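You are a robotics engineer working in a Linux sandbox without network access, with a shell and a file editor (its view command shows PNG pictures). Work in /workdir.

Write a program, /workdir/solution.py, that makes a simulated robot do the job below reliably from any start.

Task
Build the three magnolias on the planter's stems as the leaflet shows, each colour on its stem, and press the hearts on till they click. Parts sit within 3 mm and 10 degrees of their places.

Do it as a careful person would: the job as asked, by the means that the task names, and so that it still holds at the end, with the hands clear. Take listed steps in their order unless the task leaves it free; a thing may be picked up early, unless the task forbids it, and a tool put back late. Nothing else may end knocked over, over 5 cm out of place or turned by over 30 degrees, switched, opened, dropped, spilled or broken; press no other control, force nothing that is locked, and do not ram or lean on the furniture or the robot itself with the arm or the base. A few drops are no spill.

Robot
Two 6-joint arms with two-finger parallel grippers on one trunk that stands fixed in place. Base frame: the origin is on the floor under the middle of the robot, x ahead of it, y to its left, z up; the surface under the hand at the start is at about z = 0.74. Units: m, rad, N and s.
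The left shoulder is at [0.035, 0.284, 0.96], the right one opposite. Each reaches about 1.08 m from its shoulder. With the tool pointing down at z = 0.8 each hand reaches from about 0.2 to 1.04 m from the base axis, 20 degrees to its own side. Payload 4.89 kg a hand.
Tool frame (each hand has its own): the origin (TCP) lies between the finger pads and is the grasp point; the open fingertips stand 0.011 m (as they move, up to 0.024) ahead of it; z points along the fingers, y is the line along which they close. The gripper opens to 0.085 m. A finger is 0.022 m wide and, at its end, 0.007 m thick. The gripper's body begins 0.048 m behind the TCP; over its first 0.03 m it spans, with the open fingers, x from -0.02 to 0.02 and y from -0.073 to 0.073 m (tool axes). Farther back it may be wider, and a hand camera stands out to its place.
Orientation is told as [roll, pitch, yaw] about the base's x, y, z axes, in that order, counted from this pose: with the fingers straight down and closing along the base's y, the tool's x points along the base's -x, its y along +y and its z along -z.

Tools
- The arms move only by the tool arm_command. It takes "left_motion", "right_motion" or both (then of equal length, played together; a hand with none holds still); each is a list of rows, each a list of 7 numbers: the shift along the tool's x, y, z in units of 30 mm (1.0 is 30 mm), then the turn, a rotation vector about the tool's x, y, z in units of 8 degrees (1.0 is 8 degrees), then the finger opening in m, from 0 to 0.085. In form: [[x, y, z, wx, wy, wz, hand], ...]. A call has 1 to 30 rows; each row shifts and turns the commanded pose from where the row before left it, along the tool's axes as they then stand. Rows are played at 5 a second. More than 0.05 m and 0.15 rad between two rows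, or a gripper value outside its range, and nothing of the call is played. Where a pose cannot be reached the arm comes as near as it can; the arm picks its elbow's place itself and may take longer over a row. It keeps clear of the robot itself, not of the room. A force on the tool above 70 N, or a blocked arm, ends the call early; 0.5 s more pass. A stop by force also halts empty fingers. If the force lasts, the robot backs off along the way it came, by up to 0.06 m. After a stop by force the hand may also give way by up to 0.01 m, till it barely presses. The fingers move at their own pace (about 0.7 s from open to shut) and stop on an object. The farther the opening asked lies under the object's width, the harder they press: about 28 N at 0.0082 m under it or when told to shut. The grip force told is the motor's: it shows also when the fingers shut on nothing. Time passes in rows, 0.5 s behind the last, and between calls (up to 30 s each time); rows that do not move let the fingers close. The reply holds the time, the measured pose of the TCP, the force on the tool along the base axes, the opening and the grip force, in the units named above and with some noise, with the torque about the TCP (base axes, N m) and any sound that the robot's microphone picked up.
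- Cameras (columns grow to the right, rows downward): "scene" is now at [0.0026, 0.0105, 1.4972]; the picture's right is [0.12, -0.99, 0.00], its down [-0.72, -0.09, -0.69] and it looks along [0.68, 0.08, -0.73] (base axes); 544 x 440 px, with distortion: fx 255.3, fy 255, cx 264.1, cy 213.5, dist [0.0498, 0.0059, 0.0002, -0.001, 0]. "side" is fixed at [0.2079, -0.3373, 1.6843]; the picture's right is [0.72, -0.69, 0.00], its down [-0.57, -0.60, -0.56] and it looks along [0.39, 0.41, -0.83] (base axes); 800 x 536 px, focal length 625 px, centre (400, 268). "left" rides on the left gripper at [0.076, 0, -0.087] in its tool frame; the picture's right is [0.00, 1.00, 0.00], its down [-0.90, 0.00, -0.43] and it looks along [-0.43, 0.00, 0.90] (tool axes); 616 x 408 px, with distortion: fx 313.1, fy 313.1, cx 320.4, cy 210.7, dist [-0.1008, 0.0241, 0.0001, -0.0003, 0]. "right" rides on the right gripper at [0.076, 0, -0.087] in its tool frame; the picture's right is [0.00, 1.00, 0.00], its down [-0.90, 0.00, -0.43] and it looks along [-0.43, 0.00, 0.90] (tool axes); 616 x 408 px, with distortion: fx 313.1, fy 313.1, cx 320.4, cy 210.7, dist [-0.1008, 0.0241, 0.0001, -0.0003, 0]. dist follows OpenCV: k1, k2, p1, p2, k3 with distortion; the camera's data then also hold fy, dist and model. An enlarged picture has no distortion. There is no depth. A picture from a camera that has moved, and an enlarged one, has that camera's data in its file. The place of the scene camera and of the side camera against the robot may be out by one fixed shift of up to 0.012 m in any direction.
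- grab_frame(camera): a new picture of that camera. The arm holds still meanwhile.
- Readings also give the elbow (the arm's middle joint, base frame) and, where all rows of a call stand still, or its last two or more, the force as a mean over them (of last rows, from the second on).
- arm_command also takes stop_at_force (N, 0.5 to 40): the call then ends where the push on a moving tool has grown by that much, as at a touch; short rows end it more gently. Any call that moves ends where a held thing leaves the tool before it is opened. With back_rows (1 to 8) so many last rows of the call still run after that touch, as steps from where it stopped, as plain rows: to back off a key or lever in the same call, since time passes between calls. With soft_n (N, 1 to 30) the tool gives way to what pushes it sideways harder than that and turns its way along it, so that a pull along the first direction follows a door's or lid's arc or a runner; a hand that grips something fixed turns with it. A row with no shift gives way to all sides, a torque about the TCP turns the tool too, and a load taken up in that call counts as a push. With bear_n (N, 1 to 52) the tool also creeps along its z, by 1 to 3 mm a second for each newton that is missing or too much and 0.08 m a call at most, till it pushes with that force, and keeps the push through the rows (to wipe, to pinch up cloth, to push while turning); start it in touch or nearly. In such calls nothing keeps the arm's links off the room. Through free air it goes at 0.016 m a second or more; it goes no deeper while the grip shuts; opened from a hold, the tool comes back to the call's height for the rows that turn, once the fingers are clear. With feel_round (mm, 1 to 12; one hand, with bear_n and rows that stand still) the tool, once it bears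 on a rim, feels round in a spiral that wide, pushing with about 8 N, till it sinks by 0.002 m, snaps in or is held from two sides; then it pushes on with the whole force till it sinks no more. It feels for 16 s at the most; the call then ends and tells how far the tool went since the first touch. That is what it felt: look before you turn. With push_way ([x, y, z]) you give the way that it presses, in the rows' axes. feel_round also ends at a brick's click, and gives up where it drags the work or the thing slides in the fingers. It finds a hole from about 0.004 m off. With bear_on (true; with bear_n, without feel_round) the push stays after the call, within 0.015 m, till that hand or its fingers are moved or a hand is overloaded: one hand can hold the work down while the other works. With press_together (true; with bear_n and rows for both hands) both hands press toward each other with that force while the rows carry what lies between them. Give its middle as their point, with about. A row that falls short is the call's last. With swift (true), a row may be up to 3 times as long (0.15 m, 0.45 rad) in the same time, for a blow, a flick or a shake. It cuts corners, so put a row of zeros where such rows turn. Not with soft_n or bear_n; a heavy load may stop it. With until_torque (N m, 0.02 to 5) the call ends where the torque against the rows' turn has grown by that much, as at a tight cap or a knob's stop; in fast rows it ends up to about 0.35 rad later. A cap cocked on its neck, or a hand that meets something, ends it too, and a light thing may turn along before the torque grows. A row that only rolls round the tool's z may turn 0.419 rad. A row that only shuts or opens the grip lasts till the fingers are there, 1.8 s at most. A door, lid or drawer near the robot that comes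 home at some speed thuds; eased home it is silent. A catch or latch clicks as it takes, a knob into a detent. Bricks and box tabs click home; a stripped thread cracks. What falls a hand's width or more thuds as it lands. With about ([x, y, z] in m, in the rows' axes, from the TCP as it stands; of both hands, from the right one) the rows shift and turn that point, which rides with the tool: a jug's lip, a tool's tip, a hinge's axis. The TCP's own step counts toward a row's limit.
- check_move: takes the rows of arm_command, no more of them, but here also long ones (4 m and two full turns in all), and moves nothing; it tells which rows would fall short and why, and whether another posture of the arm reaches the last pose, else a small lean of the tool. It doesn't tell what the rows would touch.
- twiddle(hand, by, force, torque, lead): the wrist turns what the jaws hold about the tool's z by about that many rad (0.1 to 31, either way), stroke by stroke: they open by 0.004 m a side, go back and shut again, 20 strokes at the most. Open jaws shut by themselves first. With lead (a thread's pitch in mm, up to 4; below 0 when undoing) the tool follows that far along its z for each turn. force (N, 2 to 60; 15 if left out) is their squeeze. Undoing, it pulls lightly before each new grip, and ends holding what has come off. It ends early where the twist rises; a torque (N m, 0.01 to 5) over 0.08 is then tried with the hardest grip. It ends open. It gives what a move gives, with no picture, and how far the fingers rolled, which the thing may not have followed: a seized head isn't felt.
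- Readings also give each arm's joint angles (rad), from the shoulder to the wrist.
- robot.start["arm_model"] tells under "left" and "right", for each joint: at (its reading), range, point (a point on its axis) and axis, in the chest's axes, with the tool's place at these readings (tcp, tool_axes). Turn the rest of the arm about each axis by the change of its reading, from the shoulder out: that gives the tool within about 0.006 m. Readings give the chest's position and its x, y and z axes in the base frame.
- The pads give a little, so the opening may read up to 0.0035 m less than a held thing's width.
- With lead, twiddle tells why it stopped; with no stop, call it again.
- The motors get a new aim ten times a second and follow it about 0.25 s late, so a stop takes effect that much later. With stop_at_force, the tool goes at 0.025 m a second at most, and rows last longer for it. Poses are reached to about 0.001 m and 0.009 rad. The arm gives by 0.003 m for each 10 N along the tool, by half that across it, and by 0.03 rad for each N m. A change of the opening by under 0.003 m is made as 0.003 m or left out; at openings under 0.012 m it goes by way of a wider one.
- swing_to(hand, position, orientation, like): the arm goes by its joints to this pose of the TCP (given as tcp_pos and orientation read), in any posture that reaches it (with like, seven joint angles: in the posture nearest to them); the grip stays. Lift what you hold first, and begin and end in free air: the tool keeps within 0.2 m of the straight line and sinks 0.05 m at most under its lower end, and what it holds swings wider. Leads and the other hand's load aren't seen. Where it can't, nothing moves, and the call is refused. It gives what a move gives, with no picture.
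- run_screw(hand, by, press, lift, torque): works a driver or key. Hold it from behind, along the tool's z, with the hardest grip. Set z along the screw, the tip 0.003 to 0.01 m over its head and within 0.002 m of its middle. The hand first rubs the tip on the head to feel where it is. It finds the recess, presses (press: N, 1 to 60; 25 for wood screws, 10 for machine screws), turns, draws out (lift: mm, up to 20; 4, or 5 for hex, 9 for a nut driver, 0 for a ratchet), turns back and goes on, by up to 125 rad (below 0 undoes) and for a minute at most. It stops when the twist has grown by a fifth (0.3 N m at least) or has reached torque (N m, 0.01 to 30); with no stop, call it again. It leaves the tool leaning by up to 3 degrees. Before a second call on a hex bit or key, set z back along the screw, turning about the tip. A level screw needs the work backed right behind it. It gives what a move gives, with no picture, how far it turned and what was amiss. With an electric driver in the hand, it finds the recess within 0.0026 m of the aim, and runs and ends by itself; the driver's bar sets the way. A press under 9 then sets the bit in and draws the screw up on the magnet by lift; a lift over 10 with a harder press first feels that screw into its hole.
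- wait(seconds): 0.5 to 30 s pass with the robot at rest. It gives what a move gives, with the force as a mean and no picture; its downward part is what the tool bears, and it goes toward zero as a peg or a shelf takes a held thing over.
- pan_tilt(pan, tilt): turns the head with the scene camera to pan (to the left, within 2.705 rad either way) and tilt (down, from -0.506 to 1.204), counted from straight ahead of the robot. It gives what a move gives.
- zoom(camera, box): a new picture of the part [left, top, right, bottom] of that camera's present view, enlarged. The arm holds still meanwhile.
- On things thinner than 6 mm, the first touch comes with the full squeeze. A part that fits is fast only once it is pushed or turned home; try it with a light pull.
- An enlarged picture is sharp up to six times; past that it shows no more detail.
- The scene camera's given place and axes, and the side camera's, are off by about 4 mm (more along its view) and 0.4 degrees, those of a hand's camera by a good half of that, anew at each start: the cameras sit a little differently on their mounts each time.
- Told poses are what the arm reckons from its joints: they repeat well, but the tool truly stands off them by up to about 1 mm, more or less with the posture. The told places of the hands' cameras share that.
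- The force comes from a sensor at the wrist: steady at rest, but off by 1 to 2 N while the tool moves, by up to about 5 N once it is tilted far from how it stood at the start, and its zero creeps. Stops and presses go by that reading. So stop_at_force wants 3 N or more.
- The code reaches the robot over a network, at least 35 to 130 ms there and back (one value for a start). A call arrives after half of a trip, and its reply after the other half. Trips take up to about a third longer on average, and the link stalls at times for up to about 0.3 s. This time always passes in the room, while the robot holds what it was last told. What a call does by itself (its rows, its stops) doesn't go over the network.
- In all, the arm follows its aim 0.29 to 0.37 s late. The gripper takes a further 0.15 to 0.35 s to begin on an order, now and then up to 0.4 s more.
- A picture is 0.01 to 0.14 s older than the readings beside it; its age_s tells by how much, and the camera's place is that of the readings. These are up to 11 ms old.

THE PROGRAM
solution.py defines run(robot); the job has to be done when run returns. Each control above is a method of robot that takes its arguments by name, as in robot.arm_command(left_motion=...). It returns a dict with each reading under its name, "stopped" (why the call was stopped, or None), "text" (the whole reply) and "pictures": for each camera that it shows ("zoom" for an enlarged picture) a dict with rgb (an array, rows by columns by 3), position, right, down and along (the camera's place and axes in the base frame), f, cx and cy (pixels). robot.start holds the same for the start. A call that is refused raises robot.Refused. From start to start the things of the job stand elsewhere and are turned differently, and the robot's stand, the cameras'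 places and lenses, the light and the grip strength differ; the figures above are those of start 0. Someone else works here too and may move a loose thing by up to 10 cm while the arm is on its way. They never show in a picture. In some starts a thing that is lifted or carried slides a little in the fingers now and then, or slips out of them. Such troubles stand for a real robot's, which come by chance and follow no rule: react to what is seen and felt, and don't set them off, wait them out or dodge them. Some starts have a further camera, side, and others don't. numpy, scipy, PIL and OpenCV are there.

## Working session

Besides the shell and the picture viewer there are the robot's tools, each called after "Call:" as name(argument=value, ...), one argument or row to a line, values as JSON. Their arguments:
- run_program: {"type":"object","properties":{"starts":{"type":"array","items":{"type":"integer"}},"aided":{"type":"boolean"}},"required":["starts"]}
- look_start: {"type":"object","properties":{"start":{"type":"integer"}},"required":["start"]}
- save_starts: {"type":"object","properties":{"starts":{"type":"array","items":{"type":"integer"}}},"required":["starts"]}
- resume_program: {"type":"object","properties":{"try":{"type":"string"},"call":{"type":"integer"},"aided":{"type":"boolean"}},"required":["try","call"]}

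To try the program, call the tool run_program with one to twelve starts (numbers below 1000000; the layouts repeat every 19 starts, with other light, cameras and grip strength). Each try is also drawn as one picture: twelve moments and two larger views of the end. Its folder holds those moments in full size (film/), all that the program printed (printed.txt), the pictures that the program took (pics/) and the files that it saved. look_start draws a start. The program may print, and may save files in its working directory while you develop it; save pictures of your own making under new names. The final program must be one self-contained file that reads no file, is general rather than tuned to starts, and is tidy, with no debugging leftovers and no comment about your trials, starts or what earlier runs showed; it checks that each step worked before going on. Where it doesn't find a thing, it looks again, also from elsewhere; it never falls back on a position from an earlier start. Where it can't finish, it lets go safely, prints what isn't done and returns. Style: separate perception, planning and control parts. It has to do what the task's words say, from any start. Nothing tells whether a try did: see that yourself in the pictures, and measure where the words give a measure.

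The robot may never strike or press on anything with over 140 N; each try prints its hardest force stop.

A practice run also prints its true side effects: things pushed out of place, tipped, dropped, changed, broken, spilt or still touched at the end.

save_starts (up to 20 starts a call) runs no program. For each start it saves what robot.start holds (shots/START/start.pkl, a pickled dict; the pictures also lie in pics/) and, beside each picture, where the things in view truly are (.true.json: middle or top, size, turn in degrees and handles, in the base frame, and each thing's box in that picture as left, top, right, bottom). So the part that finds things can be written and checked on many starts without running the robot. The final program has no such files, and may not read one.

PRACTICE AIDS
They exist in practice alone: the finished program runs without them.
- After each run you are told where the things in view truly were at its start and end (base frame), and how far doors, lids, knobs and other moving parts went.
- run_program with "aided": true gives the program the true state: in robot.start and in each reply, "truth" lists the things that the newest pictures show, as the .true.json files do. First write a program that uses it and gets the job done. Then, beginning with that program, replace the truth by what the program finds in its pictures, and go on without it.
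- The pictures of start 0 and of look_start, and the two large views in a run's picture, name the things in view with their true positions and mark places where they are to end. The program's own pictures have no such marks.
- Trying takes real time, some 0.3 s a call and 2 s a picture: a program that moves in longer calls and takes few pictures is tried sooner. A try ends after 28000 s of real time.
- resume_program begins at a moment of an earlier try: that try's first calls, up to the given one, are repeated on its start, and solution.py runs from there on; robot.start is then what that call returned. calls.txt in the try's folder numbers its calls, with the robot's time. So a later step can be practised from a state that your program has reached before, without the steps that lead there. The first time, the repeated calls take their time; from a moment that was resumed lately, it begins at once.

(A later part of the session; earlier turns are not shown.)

```bash
cd /workdir && cat src/f_plan.py
```

```text
class Obstacles:
    """The room's things as upright cylinders, flat-sided blocks and a map of unknown clutter."""

    def __init__(self, scene, without=None, built=None):
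        """Leaves out the loose part or stem that the hand is to work on, and cuts down what a stray lies on."""
        columns = [(*part.middle[:2], max(part.kind.radius, part.kind.height / 2), TABLE,
                    part.middle[2] + part.kind.radius if part.stray else TABLE + part.kind.height)
                   for part in scene.parts if part is not without]
        for stem in STEMS:
            if stem is not without:
                columns.append((*scene.seat(LEAF, stem)[:2], 6 * MM, TABLE, stem.top))
        for kind, stem in scene.built if built is None else built:
            if stem is not without:
                x, y, z = scene.seat(kind, stem)
                columns.append((x, y, kind.radius, z, z + kind.height))
        self.columns = np.array(columns)
        stray = isinstance(without, Part) and without.stray
        for column in self.columns if stray else ():
            radius, low, high = column[2:]
            if 0.02 < radius and spacing(column, without.foot) < radius + 0.02 and low < without.foot[2] + 5 * MM:
                column[4] = min(high, without.foot[2] - 5 * MM)
        solids = [scene.planter.point(box_corners(PLANTER_SIZE - stray * 3 * MM * UP))]
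        if scene.leaflet:
            solids.append(scene.leaflet.point(leaflet_corners()))
        self.blocks = [np.unique(ConvexHull(corners).equations.round(5), axis=0) for corners in solids]
        self.clutter = scene.clutter

    def distance(self, points):
        """From each point to the nearest thing other than the table."""
        x, y, radius, low, high = self.columns.T
        aside = np.hypot(points[..., 0, None] - x, points[..., 1, None] - y) - radius
        above = np.maximum(points[..., 2, None] - high, low - points[..., 2, None])
        nearest = np.hypot(np.maximum(aside, 0), np.maximum(above, 0)).min(-1)
        for faces in self.blocks:
            nearest = np.minimum(nearest, (points @ faces[:, :3].T + faces[:, 3]).max(-1))
        index = (points.reshape(-1, 3) - (*CELLS[0, 0], TABLE)).T / CELL
        clutter = ndimage.map_coordinates(self.clutter, index, order=1, cval=1.0).reshape(nearest.shape)
        return np.minimum(nearest, clutter)

    def clearance(self, reach, poses, opening, load=None, reserve=0.0):
        """The free room round the arm at each pose, up to a limit; below zero where it is out of reach."""
        axes = tool_axes(poses)
        spare, (wrist, knuckle, forearm_end, elbow) = reach.solve(poses, axes)
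        centres, radii = hand_spheres(opening)
        off_table = centres[:, 2] < -0.04
        if load is not None:
            centres, radii = np.r_[centres, load[0]], np.r_[radii, load[1]]
            off_table = np.r_[off_table, np.ones(len(load[1]), bool)]
        forearm = [forearm_end + share * (elbow - forearm_end) for share in (0, 0.2, 0.4)]
        points = np.concatenate([centres @ axes.transpose(0, 2, 1) + poses[:, None, :3],
                                 np.stack([wrist, knuckle, *forearm], 1)], 1)
        radii, off_table = np.r_[radii, [0.065] * 5], np.r_[off_table, [True] * 5]
        room = np.full(len(poses), -1.0)
        near = points[spare > reserve]
        if len(near):
            table = np.where(off_table, near[..., 2] - TABLE + 6 * MM, 1.0)
            room[spare > reserve] = (np.minimum(self.distance(near), table) - radii).min(1)
        return np.minimum(room, AMPLE_ROOM)


@dataclass(frozen=True, eq=False)
class Grip:
    """How a part sits in the hand: its foot and axes in the tool's frame."""
    kind: Kind
    foot: np.ndarray
    axes: np.ndarray
    opening: float
    cost: float = 0.0

    @classmethod
    def of(cls, part, pose, opening, cost=0.0):
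        tool = tool_axes(pose)
        return cls(part.kind, (part.foot - pose[:3]) @ tool, tool.T @ part.axes, opening, cost)

    def pose_for(self, foot, axes, reach):
        """The tool's pose that puts the part's foot there, with those axes."""
        tool = axes @ self.axes.T
        tcp = foot - tool @ self.foot
        return pose_of(tcp, tool, reach.bearing(tcp - reach.tool_length * tool[:, 2]))

    def spheres(self):
        """Spheres, in the tool's frame, that cover the part."""
        kind = self.kind
        rim = turn_about_z(np.arange(12 if kind.petals else 0) * 30 * DEG)[:, :, 0] * (kind.radius - 11 * MM)
        centres = np.r_[[UP * 0.01], rim + UP * (kind.height - 8 * MM)]
        return centres @ self.axes.T + self.foot, np.full(len(centres), 13 * MM)


def upright_grip(part, yaw, pitch):
    """From above, on a ring's hub or on a standing heart, with the lower corner of a finger's end
    kept off the petals."""
    kind, tilt = part.kind, abs(pitch)
    corner = FINGER_WIDTH / 2 - 4 * MM * min(tilt / (15 * DEG), 1)
    point = part.foot + UP * (kind.finger_height + corner * np.tan(tilt) - 2 * MM * np.sin(tilt))
    in_tool = (-np.sign(pitch) * (FINGER_WIDTH / 2 - corner / np.cos(tilt)), 0, FINGERTIP)
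    return Grip.of(part, pose_at(point, yaw, pitch, in_tool), kind.opening, (tilt / (12 * DEG)) ** 2 + 3 * (tilt > 0))


def lying_grip(part, twist, pitch):
    """On a lying heart, with the fingers' ends just off the table; untwisted, they close across it."""
    off_centre = 5.5 * MM * np.sin(abs(pitch))
    depth = HEART.radius - 1.1 * MM - (FINGER_WIDTH / 2 - off_centre) * np.sin(abs(pitch))
    in_tool = (-np.sign(pitch) * off_centre, 0, FINGERTIP - depth / np.cos(pitch))
    opening = HEART.opening + 6 * MM * min(2 * abs(np.sin(twist)), 1)
    cost = abs(np.sin(twist)) + 2 * abs(np.sin(2 * twist)) + abs(pitch) / (30 * DEG)
    return Grip.of(part, pose_at(part.middle, part.turn + twist, pitch, in_tool), opening, cost)


def tipping_grip(part, yaw, pitch):
    """Aslant on a heart that stands on its head, so that it can be laid on its side."""
    depth = (HEART.height / 2 - 1.1 * MM - FINGER_WIDTH / 2 * np.sin(abs(pitch))) / np.cos(pitch)
    return Grip.of(part, pose_at(part.middle, yaw, pitch, (0, 0, FINGERTIP - depth)), HEART.opening)


def petal_grip(part, petal, pitch):
    """Aslant across one petal of a ring that has turned over, so that it can be tipped back."""
    edge = OUTLINES[part.kind][0]
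    radius, half_width, rise = max(edge[:len(edge) // part.kind.petals], key=lambda point: point[1])
    turn = turn_about_z(2 * np.pi * petal / part.kind.petals)
    over_table = (part.foot + part.axes @ turn @ (radius, 0, rise))[2] - TABLE
    bite = min((over_table - 1.1 * MM) / (np.sin(abs(pitch)) + np.cos(pitch)), 5 * MM)
    level = Part(part.kind, part.colour, np.zeros(3), np.diag([1, -1, -1]) @ turn.T)
    in_tool = (-np.sign(pitch) * (FINGER_WIDTH / 2 - bite), 0, FINGERTIP - bite)
    pose = pose_at((radius, 0, -rise), np.pi * (pitch < 0), pitch, in_tool)
    return Grip.of(level, pose, 2 * half_width + 9 * MM, 0.0 if bite > 2 * MM else np.inf)


def resting_frames(part, grip, place, upright):
    """Feet and axes that a part in this grip can be given at a place, turned every way.

    A heart stands or lies there. A ring stands, or is set on its edge so that it falls on its foot.
    """
    turns = turn_about_z(np.arange(12) * 30 * DEG)
    if part.stray and part.upside_down:
        hinge = unit(np.cross(-grip.foot @ grip.axes, UP))
        tipped = [Rotation.from_rotvec(hinge * tilt * DEG).as_matrix() for tilt in (55, 65, 75)]
        return [(place - UP * (OUTLINES[part.kind][0] @ axes[2]).min(), turn @ axes) for axes in tipped for turn in turns]
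    axis, fingers = part.axes[:, 2], part.axes @ grip.axes[2]
    wanted = UP if upright or part.stray else unit((-fingers if part.upside_down else axis) * (1, 1, 0))
    axes = turns @ swing(axis, wanted) @ part.axes
    return list(zip(resting(part.kind, np.tile(place, (12, 1)), axes), axes))


@dataclass(frozen=True, eq=False)
class Move:
    """One arm takes a part and brings it to a stem, or to another place on the table."""
    arm: str
    grip: Grip
    foot: np.ndarray
    axes: np.ndarray
    stem: Stem = None


class Planner:
    """Chooses the arm, the grip, the places and the ways."""

    PITCHES = np.array([0, -6, -10, -14, -18, -22, -26]) * DEG

    def __init__(self, scene, reaches):
        self.scene, self.reaches = scene, reaches

    def costs(self, arm, obstacles, options, lift):
        """What each option (grip, foot, axes) costs for coming straight there from a lift away."""
        if not options:
            return np.zeros(0)
        reach = self.reaches[arm]
        poses = np.array([grip.pose_for(foot, axes, reach) for grip, foot, axes in options])
        opening = max(grip.opening for grip, _, _ in options)
        room = np.min([obstacles.clearance(reach, poses + np.r_[share * lift, 0, 0, 0], opening, reserve=6 * MM)
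                       for share in (0, 0.5, 1)], axis=0)
        twist = abs(poses[:, 5] - reach.bearing(poses[:, :3]))
        return np.where(room > LEAST_ROOM, 12 * (1 - room / AMPLE_ROOM) ** 2 + (twist / (100 * DEG)) ** 2, np.inf)

    def pick_costs(self, arm, part, grips, built=None):
        obstacles = Obstacles(self.scene, part, built)
        options = [(grip, part.foot, part.axes) for grip in grips]
        return self.costs(arm, obstacles, options, part.way_out * PICK_LIFT) + [grip.cost for grip in grips]

    def grips(self, arm, part, stand_up=False):
        """The ways to take a part; with stand_up, those that let a lying heart be stood on its foot."""
        if part.stray and part.upside_down:
            return [petal_grip(part, petal, pitch * DEG)
                    for petal in range(part.kind.petals) for pitch in (-45, -38, 45, 52, 60)]
        if part.stray:
            level = replace(part, axes=swing(part.axes[:, 2], UP) @ part.axes)
            return [upright_grip(level, yaw * DEG, pitch * DEG)
                    for yaw in range(0, 360, 15) for pitch in (0, -10, 10, -18, 18, -26, 26)]
        if stand_up:
            return [lying_grip(part, twist * DEG, pitch * DEG) for twist, pitches in ((0, (45, 52, 60)), (180, (-45, -38)))
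                    for pitch in pitches if part.lying]
        if part.lying:
            return [lying_grip(part, twist * DEG, pitch * DEG)
                    for twist in range(0, 360, 10) for pitch in (0, -7, 7, -15, 15, -25, 25, -40)]
        yaws = self.reaches[arm].bearing(part.foot) + np.arange(-135, 136, 15) * DEG
        if part.upside_down:
            return [tipping_grip(part, yaw, pitch * DEG) for yaw in yaws for pitch in (-45, -38, 45, 52)]
        return [upright_grip(part, yaw, pitch) for yaw in yaws for pitch in self.PITCHES]

    def to_stem(self, part, stem, built=None):
        """The cheapest move that takes an upright part straight to its stem, with its cost."""
        seat, best = self.scene.seat(part.kind, stem), (np.inf, None)
        lift = UP * (stem.top - seat[2] + STEM_LIFT)
        obstacles = Obstacles(self.scene, stem, built)
        for arm, reach in self.reaches.items():
            placed = Part(part.kind, part.colour, seat, turn_about_z(self.scene.turn_on(part.kind, stem)))
            grips = [upright_grip(placed, reach.bearing(seat) + twist * DEG, pitch)
                     for twist in range(-90, 91, 10) for pitch in self.PITCHES]
            put_costs = self.costs(arm, obstacles, [(grip, seat, placed.axes) for grip in grips], lift)
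            turns = part.kind.petals or 12
            choices = [(replace(grips[i], axes=grips[i].axes @ turn_about_z(2 * np.pi * k / turns)),
                        placed.axes @ turn_about_z(2 * np.pi * k / turns), put_costs[i])
                       for i in np.argsort(put_costs + [grip.cost for grip in grips])[:40]
                       if np.isfinite(put_costs[i]) for k in range(turns)]
            if choices:
                totals = self.pick_costs(arm, part, [grip for grip, _, _ in choices], built) + [c for _, _, c in choices]
                grip, axes, _ = choices[np.argmin(totals)]
                if totals.min() < best[0]:
                    best = totals.min(), Move(arm, grip, seat, axes, stem)
        return best

    def free_places(self, part, count=10):
        """Places on the table with room for a part, well within reach and away from the flowers."""
        scene, cells = self.scene, cells_at(TABLE)
        room = ndimage.distance_transform_edt(scene.usable) * CELL - 0.015
        room = np.minimum(room, Obstacles(scene, part, ALL_BUILT).distance(cells + UP * 0.005)) - part.kind.radius
        from_stems = np.min([np.linalg.norm(cells - scene.seat(LEAF, stem) * (1, 1, 0) - UP * TABLE, axis=2)
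                             for stem in STEMS], axis=0)
        far = np.max([np.linalg.norm(CELLS - reach.shoulder[:2], axis=2) for reach in self.reaches.values()], axis=0)
        cost = (np.maximum(0.07 - room, 0) / 0.02) ** 2 + (np.maximum(0.2 - from_stems, 0) / 0.04) ** 2
        cost += (np.maximum(far - 0.78, 0) / 0.06) ** 2 + np.linalg.norm(CELLS - part.foot[:2], axis=2) / 0.3
        cost[(room < 8 * MM) | (CELLS[..., 0] < 0.4)] = np.inf
        places = []
        while len(places) < count and np.isfinite(cost.min()):
            places.append(cells[np.unravel_index(np.argmin(cost), cost.shape)])
            cost[np.linalg.norm(cells - places[-1], axis=2) < 0.05] = np.inf
        return places

    def to_table(self, part, stand_up):
        """Moves that set a part down elsewhere, the better places first, each with its cost."""
        obstacles, held = Obstacles(self.scene, part), {}
        for arm in self.reaches:
            grips = self.grips(arm, part, stand_up)
            costs = self.pick_costs(arm, part, grips)
            held[arm] = {grips[i]: costs[i] for i in np.argsort(costs)[:6] if np.isfinite(costs[i])}
        for place in self.free_places(part) if any(held.values()) else ():
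            moves = []
            for arm, choices in held.items():
                options = [(grip, *frame) for grip in choices
                           for frame in resting_frames(part, grip, place, part.upright or stand_up)]
                costs = self.costs(arm, obstacles, options, UP * PICK_LIFT) + [choices[grip] for grip, _, _ in options]
                moves += [(cost, Move(arm, *option)) for cost, option in zip(costs, options) if np.isfinite(cost)]
            yield sorted(moves, key=lambda move: move[0])

    def stand_up_cost(self, part):
        return min(self.pick_costs(arm, part, self.grips(arm, part, True)).min() for arm in self.reaches)

    def by_table(self, part, stem, stand_up, built=None):
        """The cheapest move to a place on the table from which the part can go on, with its cost."""
        best, tried = (np.inf, None), 0
        for rank, moves in enumerate(self.to_table(part, stand_up)):
            stays_lying = not (part.upright or part.stray or stand_up)
            for cost, move in moves[:24 if stays_lying else 1]:
                moved = Part(part.kind, part.colour, move.foot, move.axes)
                if moved.stray:
                    moved.foot, moved.axes = np.r_[move.foot[:2], TABLE], np.eye(3)
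                ahead = Planner(replace(self.scene, parts=[p for p in self.scene.parts if p is not part]), self.reaches)
                cost += rank + (ahead.stand_up_cost(moved) if stays_lying else ahead.to_stem(moved, stem, built)[0])
                if cost < best[0]:
                    best = cost, move
            tried += np.isfinite(best[0])
            if tried == 3:
                break
        return best

    def next_move(self, part, stem):
        """The next move on a part's way to its stem, or None if no arm can make one."""
        cost, move = self.to_stem(part, stem) if part.upright else self.by_table(part, stem, True)
        handiest = min(self.pick_costs(arm, part, self.grips(arm, part)).min() for arm in self.reaches)
        if move is None or self.pick_costs(move.arm, part, [move.grip])[0] > handiest + DETOUR_COST:
            detour_cost, detour = self.by_table(part, stem, False)
            if detour_cost + DETOUR_COST < cost or move is None:
                return detour
        return move

    def is_hemmed_in(self, part):
        """Whether the finished flowers will make a part harder to take than it is now."""
        now, later = (min(self.pick_costs(arm, part, self.grips(arm, part), built).min() for arm in self.reaches)
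                      for built in (None, ALL_BUILT))
        return later > now + 2

    def move_aside(self, part):
        """A move to open table; a lying heart is stood up on the way if that can be done with ease."""
        ways = [self.by_table(part, STEMS[1], False, ALL_BUILT)]
        if part.lying:
            cost, move = self.by_table(part, STEMS[1], True, ALL_BUILT)
            ways.append((cost - DETOUR_COST, move))
        return min(ways, key=lambda way: way[0])[1]

    def put_away(self, arm, part, grip):
        """Where to set down a part that is in the hand already, or None."""
        obstacles = Obstacles(self.scene, part)
        for place in self.free_places(part, 30):
            options = [(grip, *frame) for frame in resting_frames(part, grip, place, part.upright)]
            costs = self.costs(arm, obstacles, options, UP * PICK_LIFT)
            if np.isfinite(costs.min()):
                return Move(arm, *options[np.argmin(costs)])
        return None

    def look_poses(self, arm, point, distance, like, shifts=(0.0,), without=None):
        """Poses that show a point between the open fingers, turned as nearly as may be like a pose.

        There is one for each shift to the side. None if the arm cannot see the point.
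        """
        reach, obstacles = self.reaches[arm], Obstacles(self.scene, without)
        lean = like[3:5] @ heading(like[5] + np.pi / 2)[:2]
        pitch = lean if -30 * DEG < lean < 0 else 0.0
        options = grid(np.arange(-180, 181, 15) * DEG, np.array([0, -6, 6, -12, -18, -25]) * DEG, [1.0, 1.3, 0.75])
        poses = np.array([[pose_at(point, like[5] + turn, pitch + tip, (0, shift, distance * scale))
                           for shift in shifts] for turn, tip, scale in options]).reshape(-1, 6)
        cameras = poses[:, :3] + tool_axes(poses) @ CAMERA
        shares = np.linspace(0.1, 0.9, 12)[:, None]
        sight = obstacles.distance(point + shares * (cameras - point)[:, None]).min(1)
        steep = unit(cameras - point)[:, 2] > np.cos(58 * DEG)
        fine = (obstacles.clearance(reach, poses, WIDE_OPEN) > 4 * LEAST_ROOM) & steep
        cost = abs(options[:, 0]) + 4 * abs(options[:, 1]) + 2 * abs(options[:, 2] - 1)
        cost += 4 * np.maximum(1 - sight.reshape(len(options), -1).min(1) / 0.012, 0)
        cost[~fine.reshape(len(options), -1).all(1)] = np.inf
        return poses.reshape(len(options), -1, 6)[np.argmin(cost)] if np.isfinite(cost.min()) else None

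    def within_reach(self, arm, pose):
        """The pose, drawn in toward the shoulder as far as the arm needs."""
        reach = self.reaches[arm]
        inward = unit(np.r_[reach.shoulder[:2] - pose[:2], 0, 0, 0, 0])
        poses = pose + np.arange(0, 0.4, 0.01)[:, None] * inward
        return poses[np.argmax(reach.solve(poses, tool_axes(poses))[0] > 4 * MM)]

    def route(self, arm, start, goal, opening, load=None, without=None):
        """Waypoints of a free way between two poses, or None."""
        reach, obstacles = self.reaches[arm], Obstacles(self.scene, without)

        def raised(pose, height, back=0.0):
            inward = unit(np.r_[reach.shoulder[:2] - pose[:2], 0])
            return self.within_reach(arm, shifted(pose, UP * max(height - pose[2], 0) + back * inward))

        def is_free(waypoints, room, growth):
            """Near its ends, a way needs no more room than the ends themselves have."""
            poses = between(waypoints, 0.012, 5 * DEG)
            needed = [at_end - 2 * MM + growth * np.linalg.norm(poses[:, :2] - end[:2], axis=1)
                      for end, at_end in zip((start, goal), ends)]
            return np.all(obstacles.clearance(reach, poses, opening, load) >= np.minimum(np.minimum(*needed), room))

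        ends = np.maximum(obstacles.clearance(reach, np.array([start, goal]), opening, load), -0.02)
        ways = [[start, goal]]
        for height in np.arange(min(start[2], goal[2]) + 0.04, 1.16, 0.04):
            for back in (0.0, 0.08, 0.2):
                up, down = raised(start, height, back), raised(goal, height, back)
                ways += [[start, up, goal], [start, down, goal], [start, up, down, goal]]
                if back:
                    ways.append([start, raised(start, height), up, down, raised(goal, height), goal])
        ways.sort(key=lambda way: sum(np.linalg.norm(b[:3] - a[:3]) + 0.03 for a, b in zip(way[:-1], way[1:])))
        return next((way for room, growth in ((TRAVEL_ROOM, 0.2), (3 * LEAST_ROOM, 0.05))
                     for way in ways if is_free(way, room, growth)), None)
```

```bash
cd /workdir && cat src/g_ctl.py src/d_survey.py src/e0_body.py src/e_kin.py
```

```text
# ======================================================================================
# Control
# ======================================================================================

TOUCH = 4.0             # N: a touch that ends a careful move
PRESS = 18.0            # N: the push that clicks a heart home


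class Mishap(Exception):
    """A step did not go as planned."""


class Arm:
    """Moves one arm, works its fingers and takes pictures with its camera."""

    def __init__(self, robot, name):
        self.robot, self.name, self.reply = robot, name, robot.start
        self.reach = Reach(robot.start["arm_model"][name], np.array(robot.start["chest position"]))
        self.aim = np.zeros(6)
        self.aim = self.pose
        self.opening = WIDE_OPEN
        self.camera_error = np.zeros(3)
        self.lens = robot.start["pictures"][name]
        view, tool = View(self.lens), tool_axes(self.aim)
        self.mount = (view.position - self.aim[:3]) @ tool, view.axes @ tool

    @property
    def pose(self):
        axes = Rotation.from_euler("xyz", self.reply[self.name + "_orientation"]).as_matrix() @ FINGERS_DOWN
        return pose_of(np.array(self.reply[self.name + "_tcp_pos"]), axes, self.aim[5])

    @property
    def gap(self):
        return self.reply[self.name + "_finger_gap"]

    @property
    def holds_something(self):
        return self.opening == 0 and self.gap > 0.009

    @property
    def heard_click(self):
        return any(line.startswith("heard") and ("snap" in line or "click" in line)
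                   for line in self.reply["text"].splitlines())

    def play(self, poses, **options):
        """Goes through poses, one for each row. False if the robot stopped on the way."""
        for first in range(0, len(poses), 30):
            path = np.array([self.aim, *poses[first:first + 30]])
            axes = tool_axes(path)
            shifts = np.einsum("nij,ni->nj", axes[:-1], np.diff(path[:, :3], axis=0))
            turns = Rotation.from_matrix(axes[:-1].transpose(0, 2, 1) @ axes[1:]).as_rotvec()
            rows = np.c_[shifts / 0.03, turns / (8 * DEG), np.full(len(shifts), self.opening)]
            self.reply = self.robot.arm_command(**{self.name + "_motion": rows.tolist()}, **options)
            self.aim = path[-1]
            if self.reply["stopped"]:
                passed = between(path, 0.2 * MM, 0.2 * DEG)
                self.aim = passed[np.argmin(np.linalg.norm((passed - self.pose) * (1, 1, 1, 0.1, 0.1, 0.1), axis=1))]
                return False
        return True

    def off_aim(self):
        """How far the tool stands from its aim, a turn counted at the length of the tool."""
        return np.linalg.norm((self.pose - self.aim) * (1, 1, 1, 0.15, 0.15, 0.15))

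    def travel(self, waypoints, opening=None):
        """Moves through free air, with a short rest at each corner."""
        self.opening = self.opening if opening is None else opening
        for attempt in range(3):
            corners = [self.aim, *waypoints[-1 if attempt else 0:]]
            poses = [pose for a, b in zip(corners[:-1], corners[1:]) for pose in (*between([a, b], 0.045, 7.5 * DEG), b)]
            if not self.play(poses):
                self.aim = self.pose
                raise Mishap(f"the {self.name} arm was stopped: {self.reply['stopped']}")
            arrived = self.off_aim() < 2.5 * MM
            self.aim = self.aim + (self.pose - self.aim) * (0.15 if arrived else 1)
            if arrived:
                return
        raise Mishap(f"the {self.name} arm did not get where it was sent")

    def rise(self, length, way=UP):
        """Draws the tool straight back."""
        self.play(between([self.aim, shifted(self.aim, way * length)], 0.015, 1))

    def advance(self, length, slow, way=-UP, force=TOUCH):
        """Moves the tool straight on, slowly over the last stretch. True if it touched something."""
        corner, end = (shifted(self.aim, way * step) for step in (max(length - slow, 0), length))
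        return not self.play([*between([self.aim, corner], 5 * MM, 1), *between([corner, end], 1.2 * MM, 1)],
                             stop_at_force=force)

    def lower(self, height, slow_from, force=TOUCH):
        """Lowers the TCP to a height, slowly from another on. True if it touched something."""
        return self.advance(self.aim[2] - height, slow_from - height, -UP, force)

    def set_fingers(self, opening):
        self.opening = opening
        self.play([self.aim, self.aim])

    def trim(self, in_tool, target):
        """Brings a point of the tool right over a target.

        The joints move in steps, the wrist's being the finest at the tool, so the wrist does it.
        """
        for _ in range(3):
            pose = self.pose
            error = (target - pose[:3] - tool_axes(pose) @ in_tool) * (1, 1, 0)
            if np.linalg.norm(error) < 0.35 * MM:
                return
            axes = tool_axes(self.aim)
            wrist = np.array([0, 0, -self.reach.tool_length])
            lever = axes @ (in_tool - wrist)
            turned = Rotation.from_rotvec(np.cross(UP, error) / lever[2]).as_matrix() @ axes
            self.play([pose_of(self.aim[:3] + (axes - turned) @ wrist, turned, self.aim[5])])

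    def feel_for_hole(self, force):
        """Bears down and feels round till what the fingers hold sinks onto a pin."""
        self.play([self.aim, self.aim], bear_n=force, feel_round=4, push_way=(-UP @ tool_axes(self.aim)).tolist())
        self.aim = self.pose

    def shot(self):
        """A whole picture from the hand."""
        picture = self.robot.grab_frame(camera=self.name)["pictures"][self.name]
        view = View(picture, tool_axes(self.pose) @ self.camera_error)
        return Picture(view, finger_hulls(self.pose, np.clip(self.gap, 0, WIDE_OPEN)))

    def close_up(self, point, times=6.0):
        """An enlarged view of a point."""
        pose, tool = self.pose, tool_axes(self.pose)
        right, down, along = self.mount[1] @ tool.T
        whole = View({**self.lens, "position": pose[:3] + tool @ self.mount[0],
                      "right": right, "down": down, "along": along}, tool @ self.camera_error)
        half = whole.size / times / 2
        middle = np.clip(whole.project(point), half, whole.size - half)
        reply = self.robot.zoom(camera=self.name, box=[*(middle - half).tolist(), *(middle + half).tolist()])
        return View(reply["pictures"]["zoom"], tool @ self.camera_error)


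def grasp(arm, part, grip):
    """From over a part, takes it and lifts it. Returns how it sits in the hand."""
    tcp, way_out = grip.pose_for(part.foot, part.axes, arm.reach)[:3], part.way_out
    if arm.advance((arm.aim[:3] - tcp) @ way_out, 2.5 * MM, -way_out) and (arm.pose[:3] - tcp) @ way_out > 2 * MM:
        raise Mishap(f"the fingers met something over the {part.kind.name}")
    arm.set_fingers(0)
    if not 0.012 < arm.gap < grip.opening - 3 * MM:
        arm.set_fingers(grip.opening)
        raise Mishap(f"the fingers did not get hold of the {part.kind.name}")
    held = Grip.of(part, arm.pose, grip.opening)
    middle = held.foot + held.axes[:, 2] * part.kind.height / 2
    arm.rise(PICK_LIFT, way_out)
    return replace(held, foot=held.foot - middle * (0, 1, 0))


def set_down(arm, grip, height):
    """From over a place on the table, lowers the held part's foot to its height there and lets go."""
    if lower_part(arm, grip, height - 3 * MM, height + 5 * MM, TOUCH - 1) > height + 15 * MM:
        raise Mishap(f"something is in the way of the {grip.kind.name}")
    let_go(arm, grip, PICK_LIFT)


def let_go(arm, grip, lift):
    arm.rise(0.4 * MM)
    arm.set_fingers(grip.opening)
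    arm.rise(lift)


def foot_height(pose, grip):
    return (pose[:3] + tool_axes(pose) @ grip.foot)[2]


def lower_part(arm, grip, height, slow_from, force):
    """Lowers the held part's foot to a height. Returns the height that it got to."""
    above = arm.aim[2] - foot_height(arm.aim, grip)
    arm.lower(height + above, slow_from + above, force)
    if not arm.holds_something:
        raise Mishap(f"the {grip.kind.name} has left the fingers")
    return foot_height(arm.pose, grip)


def thread(arm, grip, stem):
    """From just over a pin, gets the held ring onto it."""
    for force in (TOUCH, 2 * TOUCH):
        if lower_part(arm, grip, stem.top - 6 * MM, stem.top + 5 * MM, force) < stem.top - 3 * MM:
            return
    arm.feel_for_hole(2 * TOUCH)
    if foot_height(arm.pose, grip) > stem.top - 2 * MM:
        raise Mishap(f"the {grip.kind.name} did not find its pin")


def slide_home(arm, grip, stem):
    """Slides the held ring down its pin till it rests on its seat."""
    seat = stem.collar + grip.kind.seat
    for force in TOUCH * np.array([1, 1.5, 2, 2.5, 2.5]):
        over_seat = lower_part(arm, grip, seat - 5 * MM, seat + 3 * MM, force) - seat
        if over_seat < 3 * MM:
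            break
    if abs(over_seat) > 3 * MM:
        raise Mishap(f"the {grip.kind.name} did not come to rest on its seat")


def press_home(arm, grip, stem):
    """From just over a pin, presses the held heart onto it till it clicks."""
    seat = stem.collar + HEART.seat
    for force in (PRESS, 1.5 * PRESS):
        height = lower_part(arm, grip, seat - force * 0.3 * MM - MM, stem.top + 5 * MM, force)
        if height > stem.top - 2 * MM and not arm.heard_click:
            arm.rise(2 * MM)
            arm.feel_for_hole(PRESS)
        if arm.heard_click:
            return
    raise Mishap("the heart did not click")


def seat_and_let_go(arm, grip, stem):
    (press_home if grip.kind is HEART else slide_home)(arm, grip, stem)
    let_go(arm, grip, PIN_LENGTH - grip.kind.seat + STEM_LIFT + 0.01)


def reseat(arm, grip, stem, foot, turn):
    """From over a stem, takes the part on it again, turns it and seats it. True if that worked."""
    height = foot[2] + arm.aim[2] - foot_height(arm.aim, grip)
    arm.lower(height + 15 * MM, height + 15 * MM)
    arm.trim(grip.foot, foot)
    arm.lower(height, height + 3 * MM)
    arm.set_fingers(0)
    try:
        if grip.kind is not HEART:
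            arm.rise(3 * MM)
            axes = turn_about_z(turn) @ tool_axes(arm.aim)
            end = pose_of(arm.aim[:3] + (tool_axes(arm.aim) - axes) @ grip.foot, axes, arm.aim[5])
            arm.play(between([arm.aim, end], 1, 2 * DEG))
        seat_and_let_go(arm, grip, stem)
    except Mishap:
        let_go(arm, grip, PIN_LENGTH + STEM_LIFT)
        return False
    return True


# ======================================================================================
# Perception: the whole table
# ======================================================================================

CELL = 0.01
CELLS = grid(np.arange(0.2, 1.35, CELL), np.arange(-0.8, 1.1, CELL)).reshape(-1, 190, 2)


def cells_at(height):
    return np.dstack([CELLS, np.full(CELLS.shape[:2], height)])


def box_corners(size):
    return grid([-0.5, 0.5], [-0.5, 0.5], [0.0, 1.0]) * size


def leaflet_corners():
    """Its frame stands in the middle of the sheet's lower edge, with y pointing to the back."""
    section = [(0, 0), (LEAFLET_HEIGHT * np.tan(LEAFLET_LEAN), LEAFLET_HEIGHT), (LEAFLET_DEPTH, 0)]
    return np.array([(side * LEAFLET_WIDTH / 2, y, z) for side in (-1, 1) for y, z in section])


def contrast_in(pictures, colour, inner, outer, least):
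    """How much more the inner points show a colour than the outer ones, over all pictures."""
    contrasts, seen = zip(*(picture.contrast(colour, inner, outer) for picture in pictures))
    return weighted(np.concatenate(contrasts, -1), np.concatenate(seen, -1), least)


def times_seen(pictures, colour, points):
    """In how many pictures each point shows a colour, and in how many it is in sight."""
    shown, seen = np.array([picture.read(colour, points) for picture in pictures]).transpose(1, 0, 2, 3)
    return np.sum((shown > 0.6) & (seen > 0.9), 0), np.sum(seen > 0.9, 0)


def fit_planter(pictures, start):
    """The site near start where the planter's grass fits the pictures best, and how well."""
    long, short = np.linspace(-0.48, 0.48, 25), np.linspace(-0.35, 0.35, 8)
    edge = np.r_[grid(long, [-0.5, 0.5], [1.0]), grid([-0.5, 0.5], short, [1.0])] * GRASS_SIZE
    normal = np.r_[grid(0 * long, [-1, 1], [0]), grid([-1, 1], 0 * short, [0])]
    inner, outer = (np.concatenate([edge + side * d * normal for d in (2 * MM, 6 * MM)]) for side in (-1, 1))

    def score(sites):
        return contrast_in(pictures, "grass", stood(inner, sites), stood(outer, sites), len(inner) / 2)

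    shifts = grid(np.arange(-0.07, 0.071, 0.005), np.arange(-0.015, 0.016, 0.005), [0.0]) @ turn_about_z(start[2]).T
    start, _ = best_of(score, np.concatenate([start + shifts + (0, 0, turn * DEG) for turn in (-6, -3, 0, 3, 6)]))
    site, match = climb(score, start, (3 * MM, 3 * MM, 1.5 * DEG), 5)
    return Site(*site), match


def find_planter(pictures, before=None):
    """The planter, or None. Its ends are told apart by the stems' heights, or by how it stood before."""
    shown, seen = times_seen(pictures, "grass", cells_at(TABLE + GRASS_SIZE[2]))
    grass = ndimage.binary_opening(shown > 0.3 * seen, np.ones((3, 3)))
    labels, count = ndimage.label(ndimage.binary_dilation(grass, iterations=4))
    if count == 0:
        return None
    patch = CELLS[grass & (labels == np.argmax(np.bincount(labels[grass])))]
    length = np.linalg.eigh(np.cov(patch.T))[1][:, 1]
    site, match = fit_planter(pictures, (*patch.mean(0), np.arctan2(length[1], length[0])))
    if match < 0.25:
        return None
    short, _, medium = STEMS
    heights = np.linspace(short.top + 4 * MM, medium.top - 4 * MM, 8) - TABLE

    def medium_pin_shown(turned):
        total = 0.0
        for picture in pictures:
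            pin = turned.point(grid([medium.along], [0.0], heights))
            aside = unit(np.cross(pin - picture.view.position, UP))[:, None] * MM
            shown = [picture.read("green", pin[:, None] + aside * np.arange(a, b)[:, None])[0].max(1)
                     for a, b in ((-4, 5), (-14, -8), (9, 15))]
            total += np.sum(np.maximum(shown[0] - np.maximum(shown[1], shown[2]), 0))
        return total

    ways = site, Site(site.x, site.y, wrap(site.turn + np.pi))
    return max(ways, key=lambda way: np.cos(way.turn - before.turn) if before else medium_pin_shown(way))


def find_leaflet(pictures, planter):
    """The leaflet's stand nearest to the planter, found where its sheet meets the table, or None."""
    lower = grid(np.linspace(-0.48, 0.48, 20) * LEAFLET_WIDTH, [0.0], [0.0])
    up_sheet = np.array([0, np.tan(LEAFLET_LEAN), 1])
    sides = np.array([(side * LEAFLET_WIDTH / 2, 0, 0) + up_sheet * z
                      for side in (-1, 1) for z in np.linspace(0.01, 0.08, 6)])
    inward = np.r_[np.tile(unit(up_sheet), (len(lower), 1)), -np.sign(sides) * (1, 0, 0)]
    outward = np.r_[np.tile((0, -1, 0), (len(lower), 1)), -inward[len(lower):]]
    edge = np.r_[lower, sides]

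    def score(sites, offsets):
        inner, outer = (stood(np.concatenate([edge + d * way for d in offsets]), sites) for way in (inward, outward))
        readings = [(p.read("white", inner), p.read("table", outer)) for p in pictures]
        agree = np.concatenate([paper[0] * table[0] for paper, table in readings], -1)
        seen = np.concatenate([paper[1] * table[1] for paper, table in readings], -1)
        return weighted(agree, seen, inner.shape[1])

    guesses = grid(planter.x + np.arange(0.04, 0.42, 0.015), planter.y + np.arange(-0.2, 0.21, 0.025),
                   np.arange(-115, -64, 5) * DEG)
    start, _ = best_of(partial(score, offsets=[12 * MM]), guesses)
    site, match = climb(partial(score, offsets=np.array([2, 5, 12]) * MM), start, (5 * MM, 10 * MM, 2 * DEG))
    return Site(*site) if match > 0.3 else None


def merged(parts):
    """One part for each place where some were seen: the one that fitted best."""
    kept = []
    for part in sorted(parts, key=lambda part: (part.kind is HEART, -part.match)):
        if all(spacing(part.middle, other.middle) > 0.6 * max(part.kind.radius, other.kind.radius) + 8 * MM
               for other in kept):
            kept.append(part)
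    return kept


@dataclass
class Scene:
    """What is known of the table."""
    planter: Site
    leaflet: Site
    parts: list = field(default_factory=list)       # the loose ones
    built: set = field(default_factory=set)         # (kind, stem) of the others
    usable: np.ndarray = None       # cells where the table is bare but for loose parts
    clutter: np.ndarray = None      # for each cell and height, how far off unknown things are

    @property
    def count(self):
        return len(self.parts) + len(self.built)

    def mask_fixtures(self, picture):
        """The picture without the printed and the mirrored parts, and without the built ones."""
        picture = copy(picture)
        picture.clear = picture.clear.copy()
        picture.hide(self.planter.point(box_corners(PLANTER_SIZE + (4 * MM, 4 * MM, 0))))
        if self.leaflet:
            picture.hide(self.leaflet.point(leaflet_corners()))
        circle = turn_about_z(np.arange(12) * 30 * DEG)[:, :, 0]
        for kind, stem in self.built:
            foot = self.seat(kind, stem)
            picture.hide(np.r_[foot + circle * kind.radius, foot + circle * kind.radius + UP * kind.height])
        return picture

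    def seat(self, kind, stem):
        """Where the foot of a part belongs on a stem."""
        return self.planter.point((stem.along, 0, stem.collar + kind.seat - TABLE))

    def turn_on(self, kind, stem):
        return self.planter.turn + kind.turns[stem.index] * DEG

    def map_table(self, pictures):
        """Finds the bare table, and bounds the height of whatever else stands on it."""
        cells = cells_at(TABLE)
        bare = times_seen(pictures, "table", cells)[0] > 0
        for part in self.parts:
            bare |= np.linalg.norm(CELLS - part.middle[:2], axis=2) < part.kind.radius + 0.02
        labels, _ = ndimage.label(ndimage.binary_opening(bare, np.ones((2, 2))))
        self.usable = labels == 1 + np.argmax(np.bincount(labels.ravel(), minlength=2)[1:])
        top = np.zeros(bare.shape, np.uint8)
        cv2.fillConvexPoly(top, cv2.convexHull(np.argwhere(self.usable)[:, ::-1].astype(np.int32)), 1)
        known = np.all(abs(self.planter.local(cells)[..., :2]) < PLANTER_SIZE[:2] / 2 + 0.05, axis=-1)
        if self.leaflet:
            x, y = self.leaflet.local(cells)[..., :2].transpose(2, 0, 1)
            known |= (abs(x) < LEAFLET_WIDTH / 2 + 0.02) & (y > -0.02)
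        standing = ndimage.binary_opening(ndimage.binary_erosion(top, iterations=2) & ~bare & ~known, np.ones((2, 2)))
        empty = np.ones(bare.shape + (45,), bool)
        empty[0, 0, 0] = False
        for level in range(0, 14 if self.leaflet else 28, 2):
            empty[standing, level:level + 3] = False
            standing &= times_seen(pictures, "table", cells_at(TABLE + (level + 2) * CELL))[0] == 0
        self.clutter = (ndimage.distance_transform_edt(empty) - 1) * CELL


# ======================================================================================
# Planning
# ======================================================================================

FINGERTIP, FINGER_WIDTH, WIDE_OPEN = 24.3 * MM, 22 * MM, 0.085
CAMERA = np.array([0.076, 0.0, -0.087])
LEAST_ROOM, TRAVEL_ROOM, AMPLE_ROOM = 2 * MM, 20 * MM, 25 * MM
PICK_LIFT, STEM_LIFT = 45 * MM, 20 * MM
DETOUR_COST = 4.0
ALL_BUILT = {(kind, stem) for kind in STEPS for stem in STEMS}


def finger_spheres(opening):
    """Rows (x, y, z, radius), in the tool's frame, of spheres along the finger on the +y side."""
    half, pivot = opening / 2, np.array([0.0306, -0.0836])
    swing = np.arccos((half - 0.0049) / 0.0571)
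    joint = pivot + 0.0571 * heading(swing)[:2]
    knuckle = pivot + 0.0318 * heading(swing - 56.2 * DEG)[:2]
    end = joint[1] + 0.0515
    chain = [(half + 0.0035, end - 0.005, 0.006), (half + 0.004, end - 0.018, 0.007), (half + 0.007, end - 0.032, 0.008),
             (half + 0.014, end - 0.044, 0.009)]
    chain += [(*(joint + share * (knuckle - joint)), 0.009) for share in np.linspace(0, 1, 4)]
    chain += [(joint[0] - 0.022, joint[1] - 0.008, 0.013)]
    return np.array([(x, y, z, radius) for y, z, radius in chain for x in (-0.0065, 0.0065)])


def hand_spheres(opening):
    """Centres, in the tool's frame, and radii of spheres that cover the hand and its camera."""
    finger = finger_spheres(opening)
    body = [(0, -0.017, -0.085, 0.031), (0, 0.017, -0.085, 0.031), (0, 0, -0.115, 0.042), (0, 0, -0.15, 0.042),
            (0, 0, -0.19, 0.046), (0.079, 0, -0.095, 0.024), (0.05, 0, -0.112, 0.018), (-0.043, 0, -0.102, 0.025)]
    spheres = np.r_[finger, finger * (1, -1, 1, 1), body]
    return spheres[:, :3], spheres[:, 3]


def finger_hulls(pose, opening):
    """For each finger, points whose hull holds it."""
    spheres = finger_spheres(opening)
    corners = (spheres[:, None, :3] + spheres[:, None, 3:] * grid(*[(-0.9, 0.9)] * 3)).reshape(-1, 3)
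    return [corners * (1, side, 1) @ tool_axes(pose).T + pose[:3] for side in (-1, 1)]
class Reach:
    """One arm's inverse kinematics, in the elbow-up posture that it starts in."""

    ELBOW_RESERVE = 5 * MM
    WRIST_RANGE = 166 * DEG

    def __init__(self, model, chest):
        points, side = np.array(model["point"]) + chest, np.array(model["axis"][1])
        planar = points - np.outer(points @ side, side)
        tcp, fingers = np.array(model["tcp"]) + chest, np.array(model["tool_axes"][2])
        self.shoulder = np.r_[points[0, :2], points[1, 2]]
        self.upper_arm = np.linalg.norm(planar[3] - planar[1])
        self.forearm = np.linalg.norm(planar[4] - planar[3])
        self.offset = (points[5] - points[0]) @ side
        self.wrist_link = abs((points[6] - points[5]) @ model["axis"][5])
        self.tool_length = (tcp - points[5]) @ fingers

    def bearing(self, points):
        """Heading of the arm's plane when the wrist is over these points."""
        level = np.asarray(points)[..., :2] - self.shoulder[:2]
        radius = np.maximum(np.linalg.norm(level, axis=-1), 2 * abs(self.offset))
        return np.arctan2(level[..., 1], level[..., 0]) - np.arcsin(self.offset / radius)

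    def solve(self, poses, axes):
        """For many poses: the reach to spare (below zero: out of reach), and the joints' places."""
        fingers = axes[:, :, 2]
        wrist = poses[:, :3] - self.tool_length * fingers
        bearing = self.bearing(wrist)
        side = np.stack([-np.sin(bearing), np.cos(bearing), 0 * bearing], 1)
        link = unit(np.cross(fingers, side))
        knuckle = wrist - self.wrist_link * link
        forearm_end = knuckle - self.offset * side
        span = np.linalg.norm(forearm_end - self.shoulder, axis=1)
        along = (forearm_end - self.shoulder) / span[:, None]
        ahead = (span ** 2 + self.upper_arm ** 2 - self.forearm ** 2) / (2 * span)
        rise = np.sqrt(np.maximum(self.upper_arm ** 2 - ahead ** 2, 0))
        elbow = self.shoulder + ahead[:, None] * along + rise[:, None] * np.cross(along, side)
        roll = np.arctan2(-np.sum(axes[:, :, 1] * link, 1), -np.sum(axes[:, :, 0] * link, 1))
        roll = poses[:, 5] - bearing + wrap(roll - poses[:, 5] + bearing)
        usable = (abs(roll) < self.WRIST_RANGE) & (abs(np.sum(fingers * side, 1)) < 0.85) & (span > 0.28)
        spare = np.where(usable, self.upper_arm + self.forearm - self.ELBOW_RESERVE - span, -1.0)
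        return spare, (wrist, knuckle, forearm_end, elbow)
```

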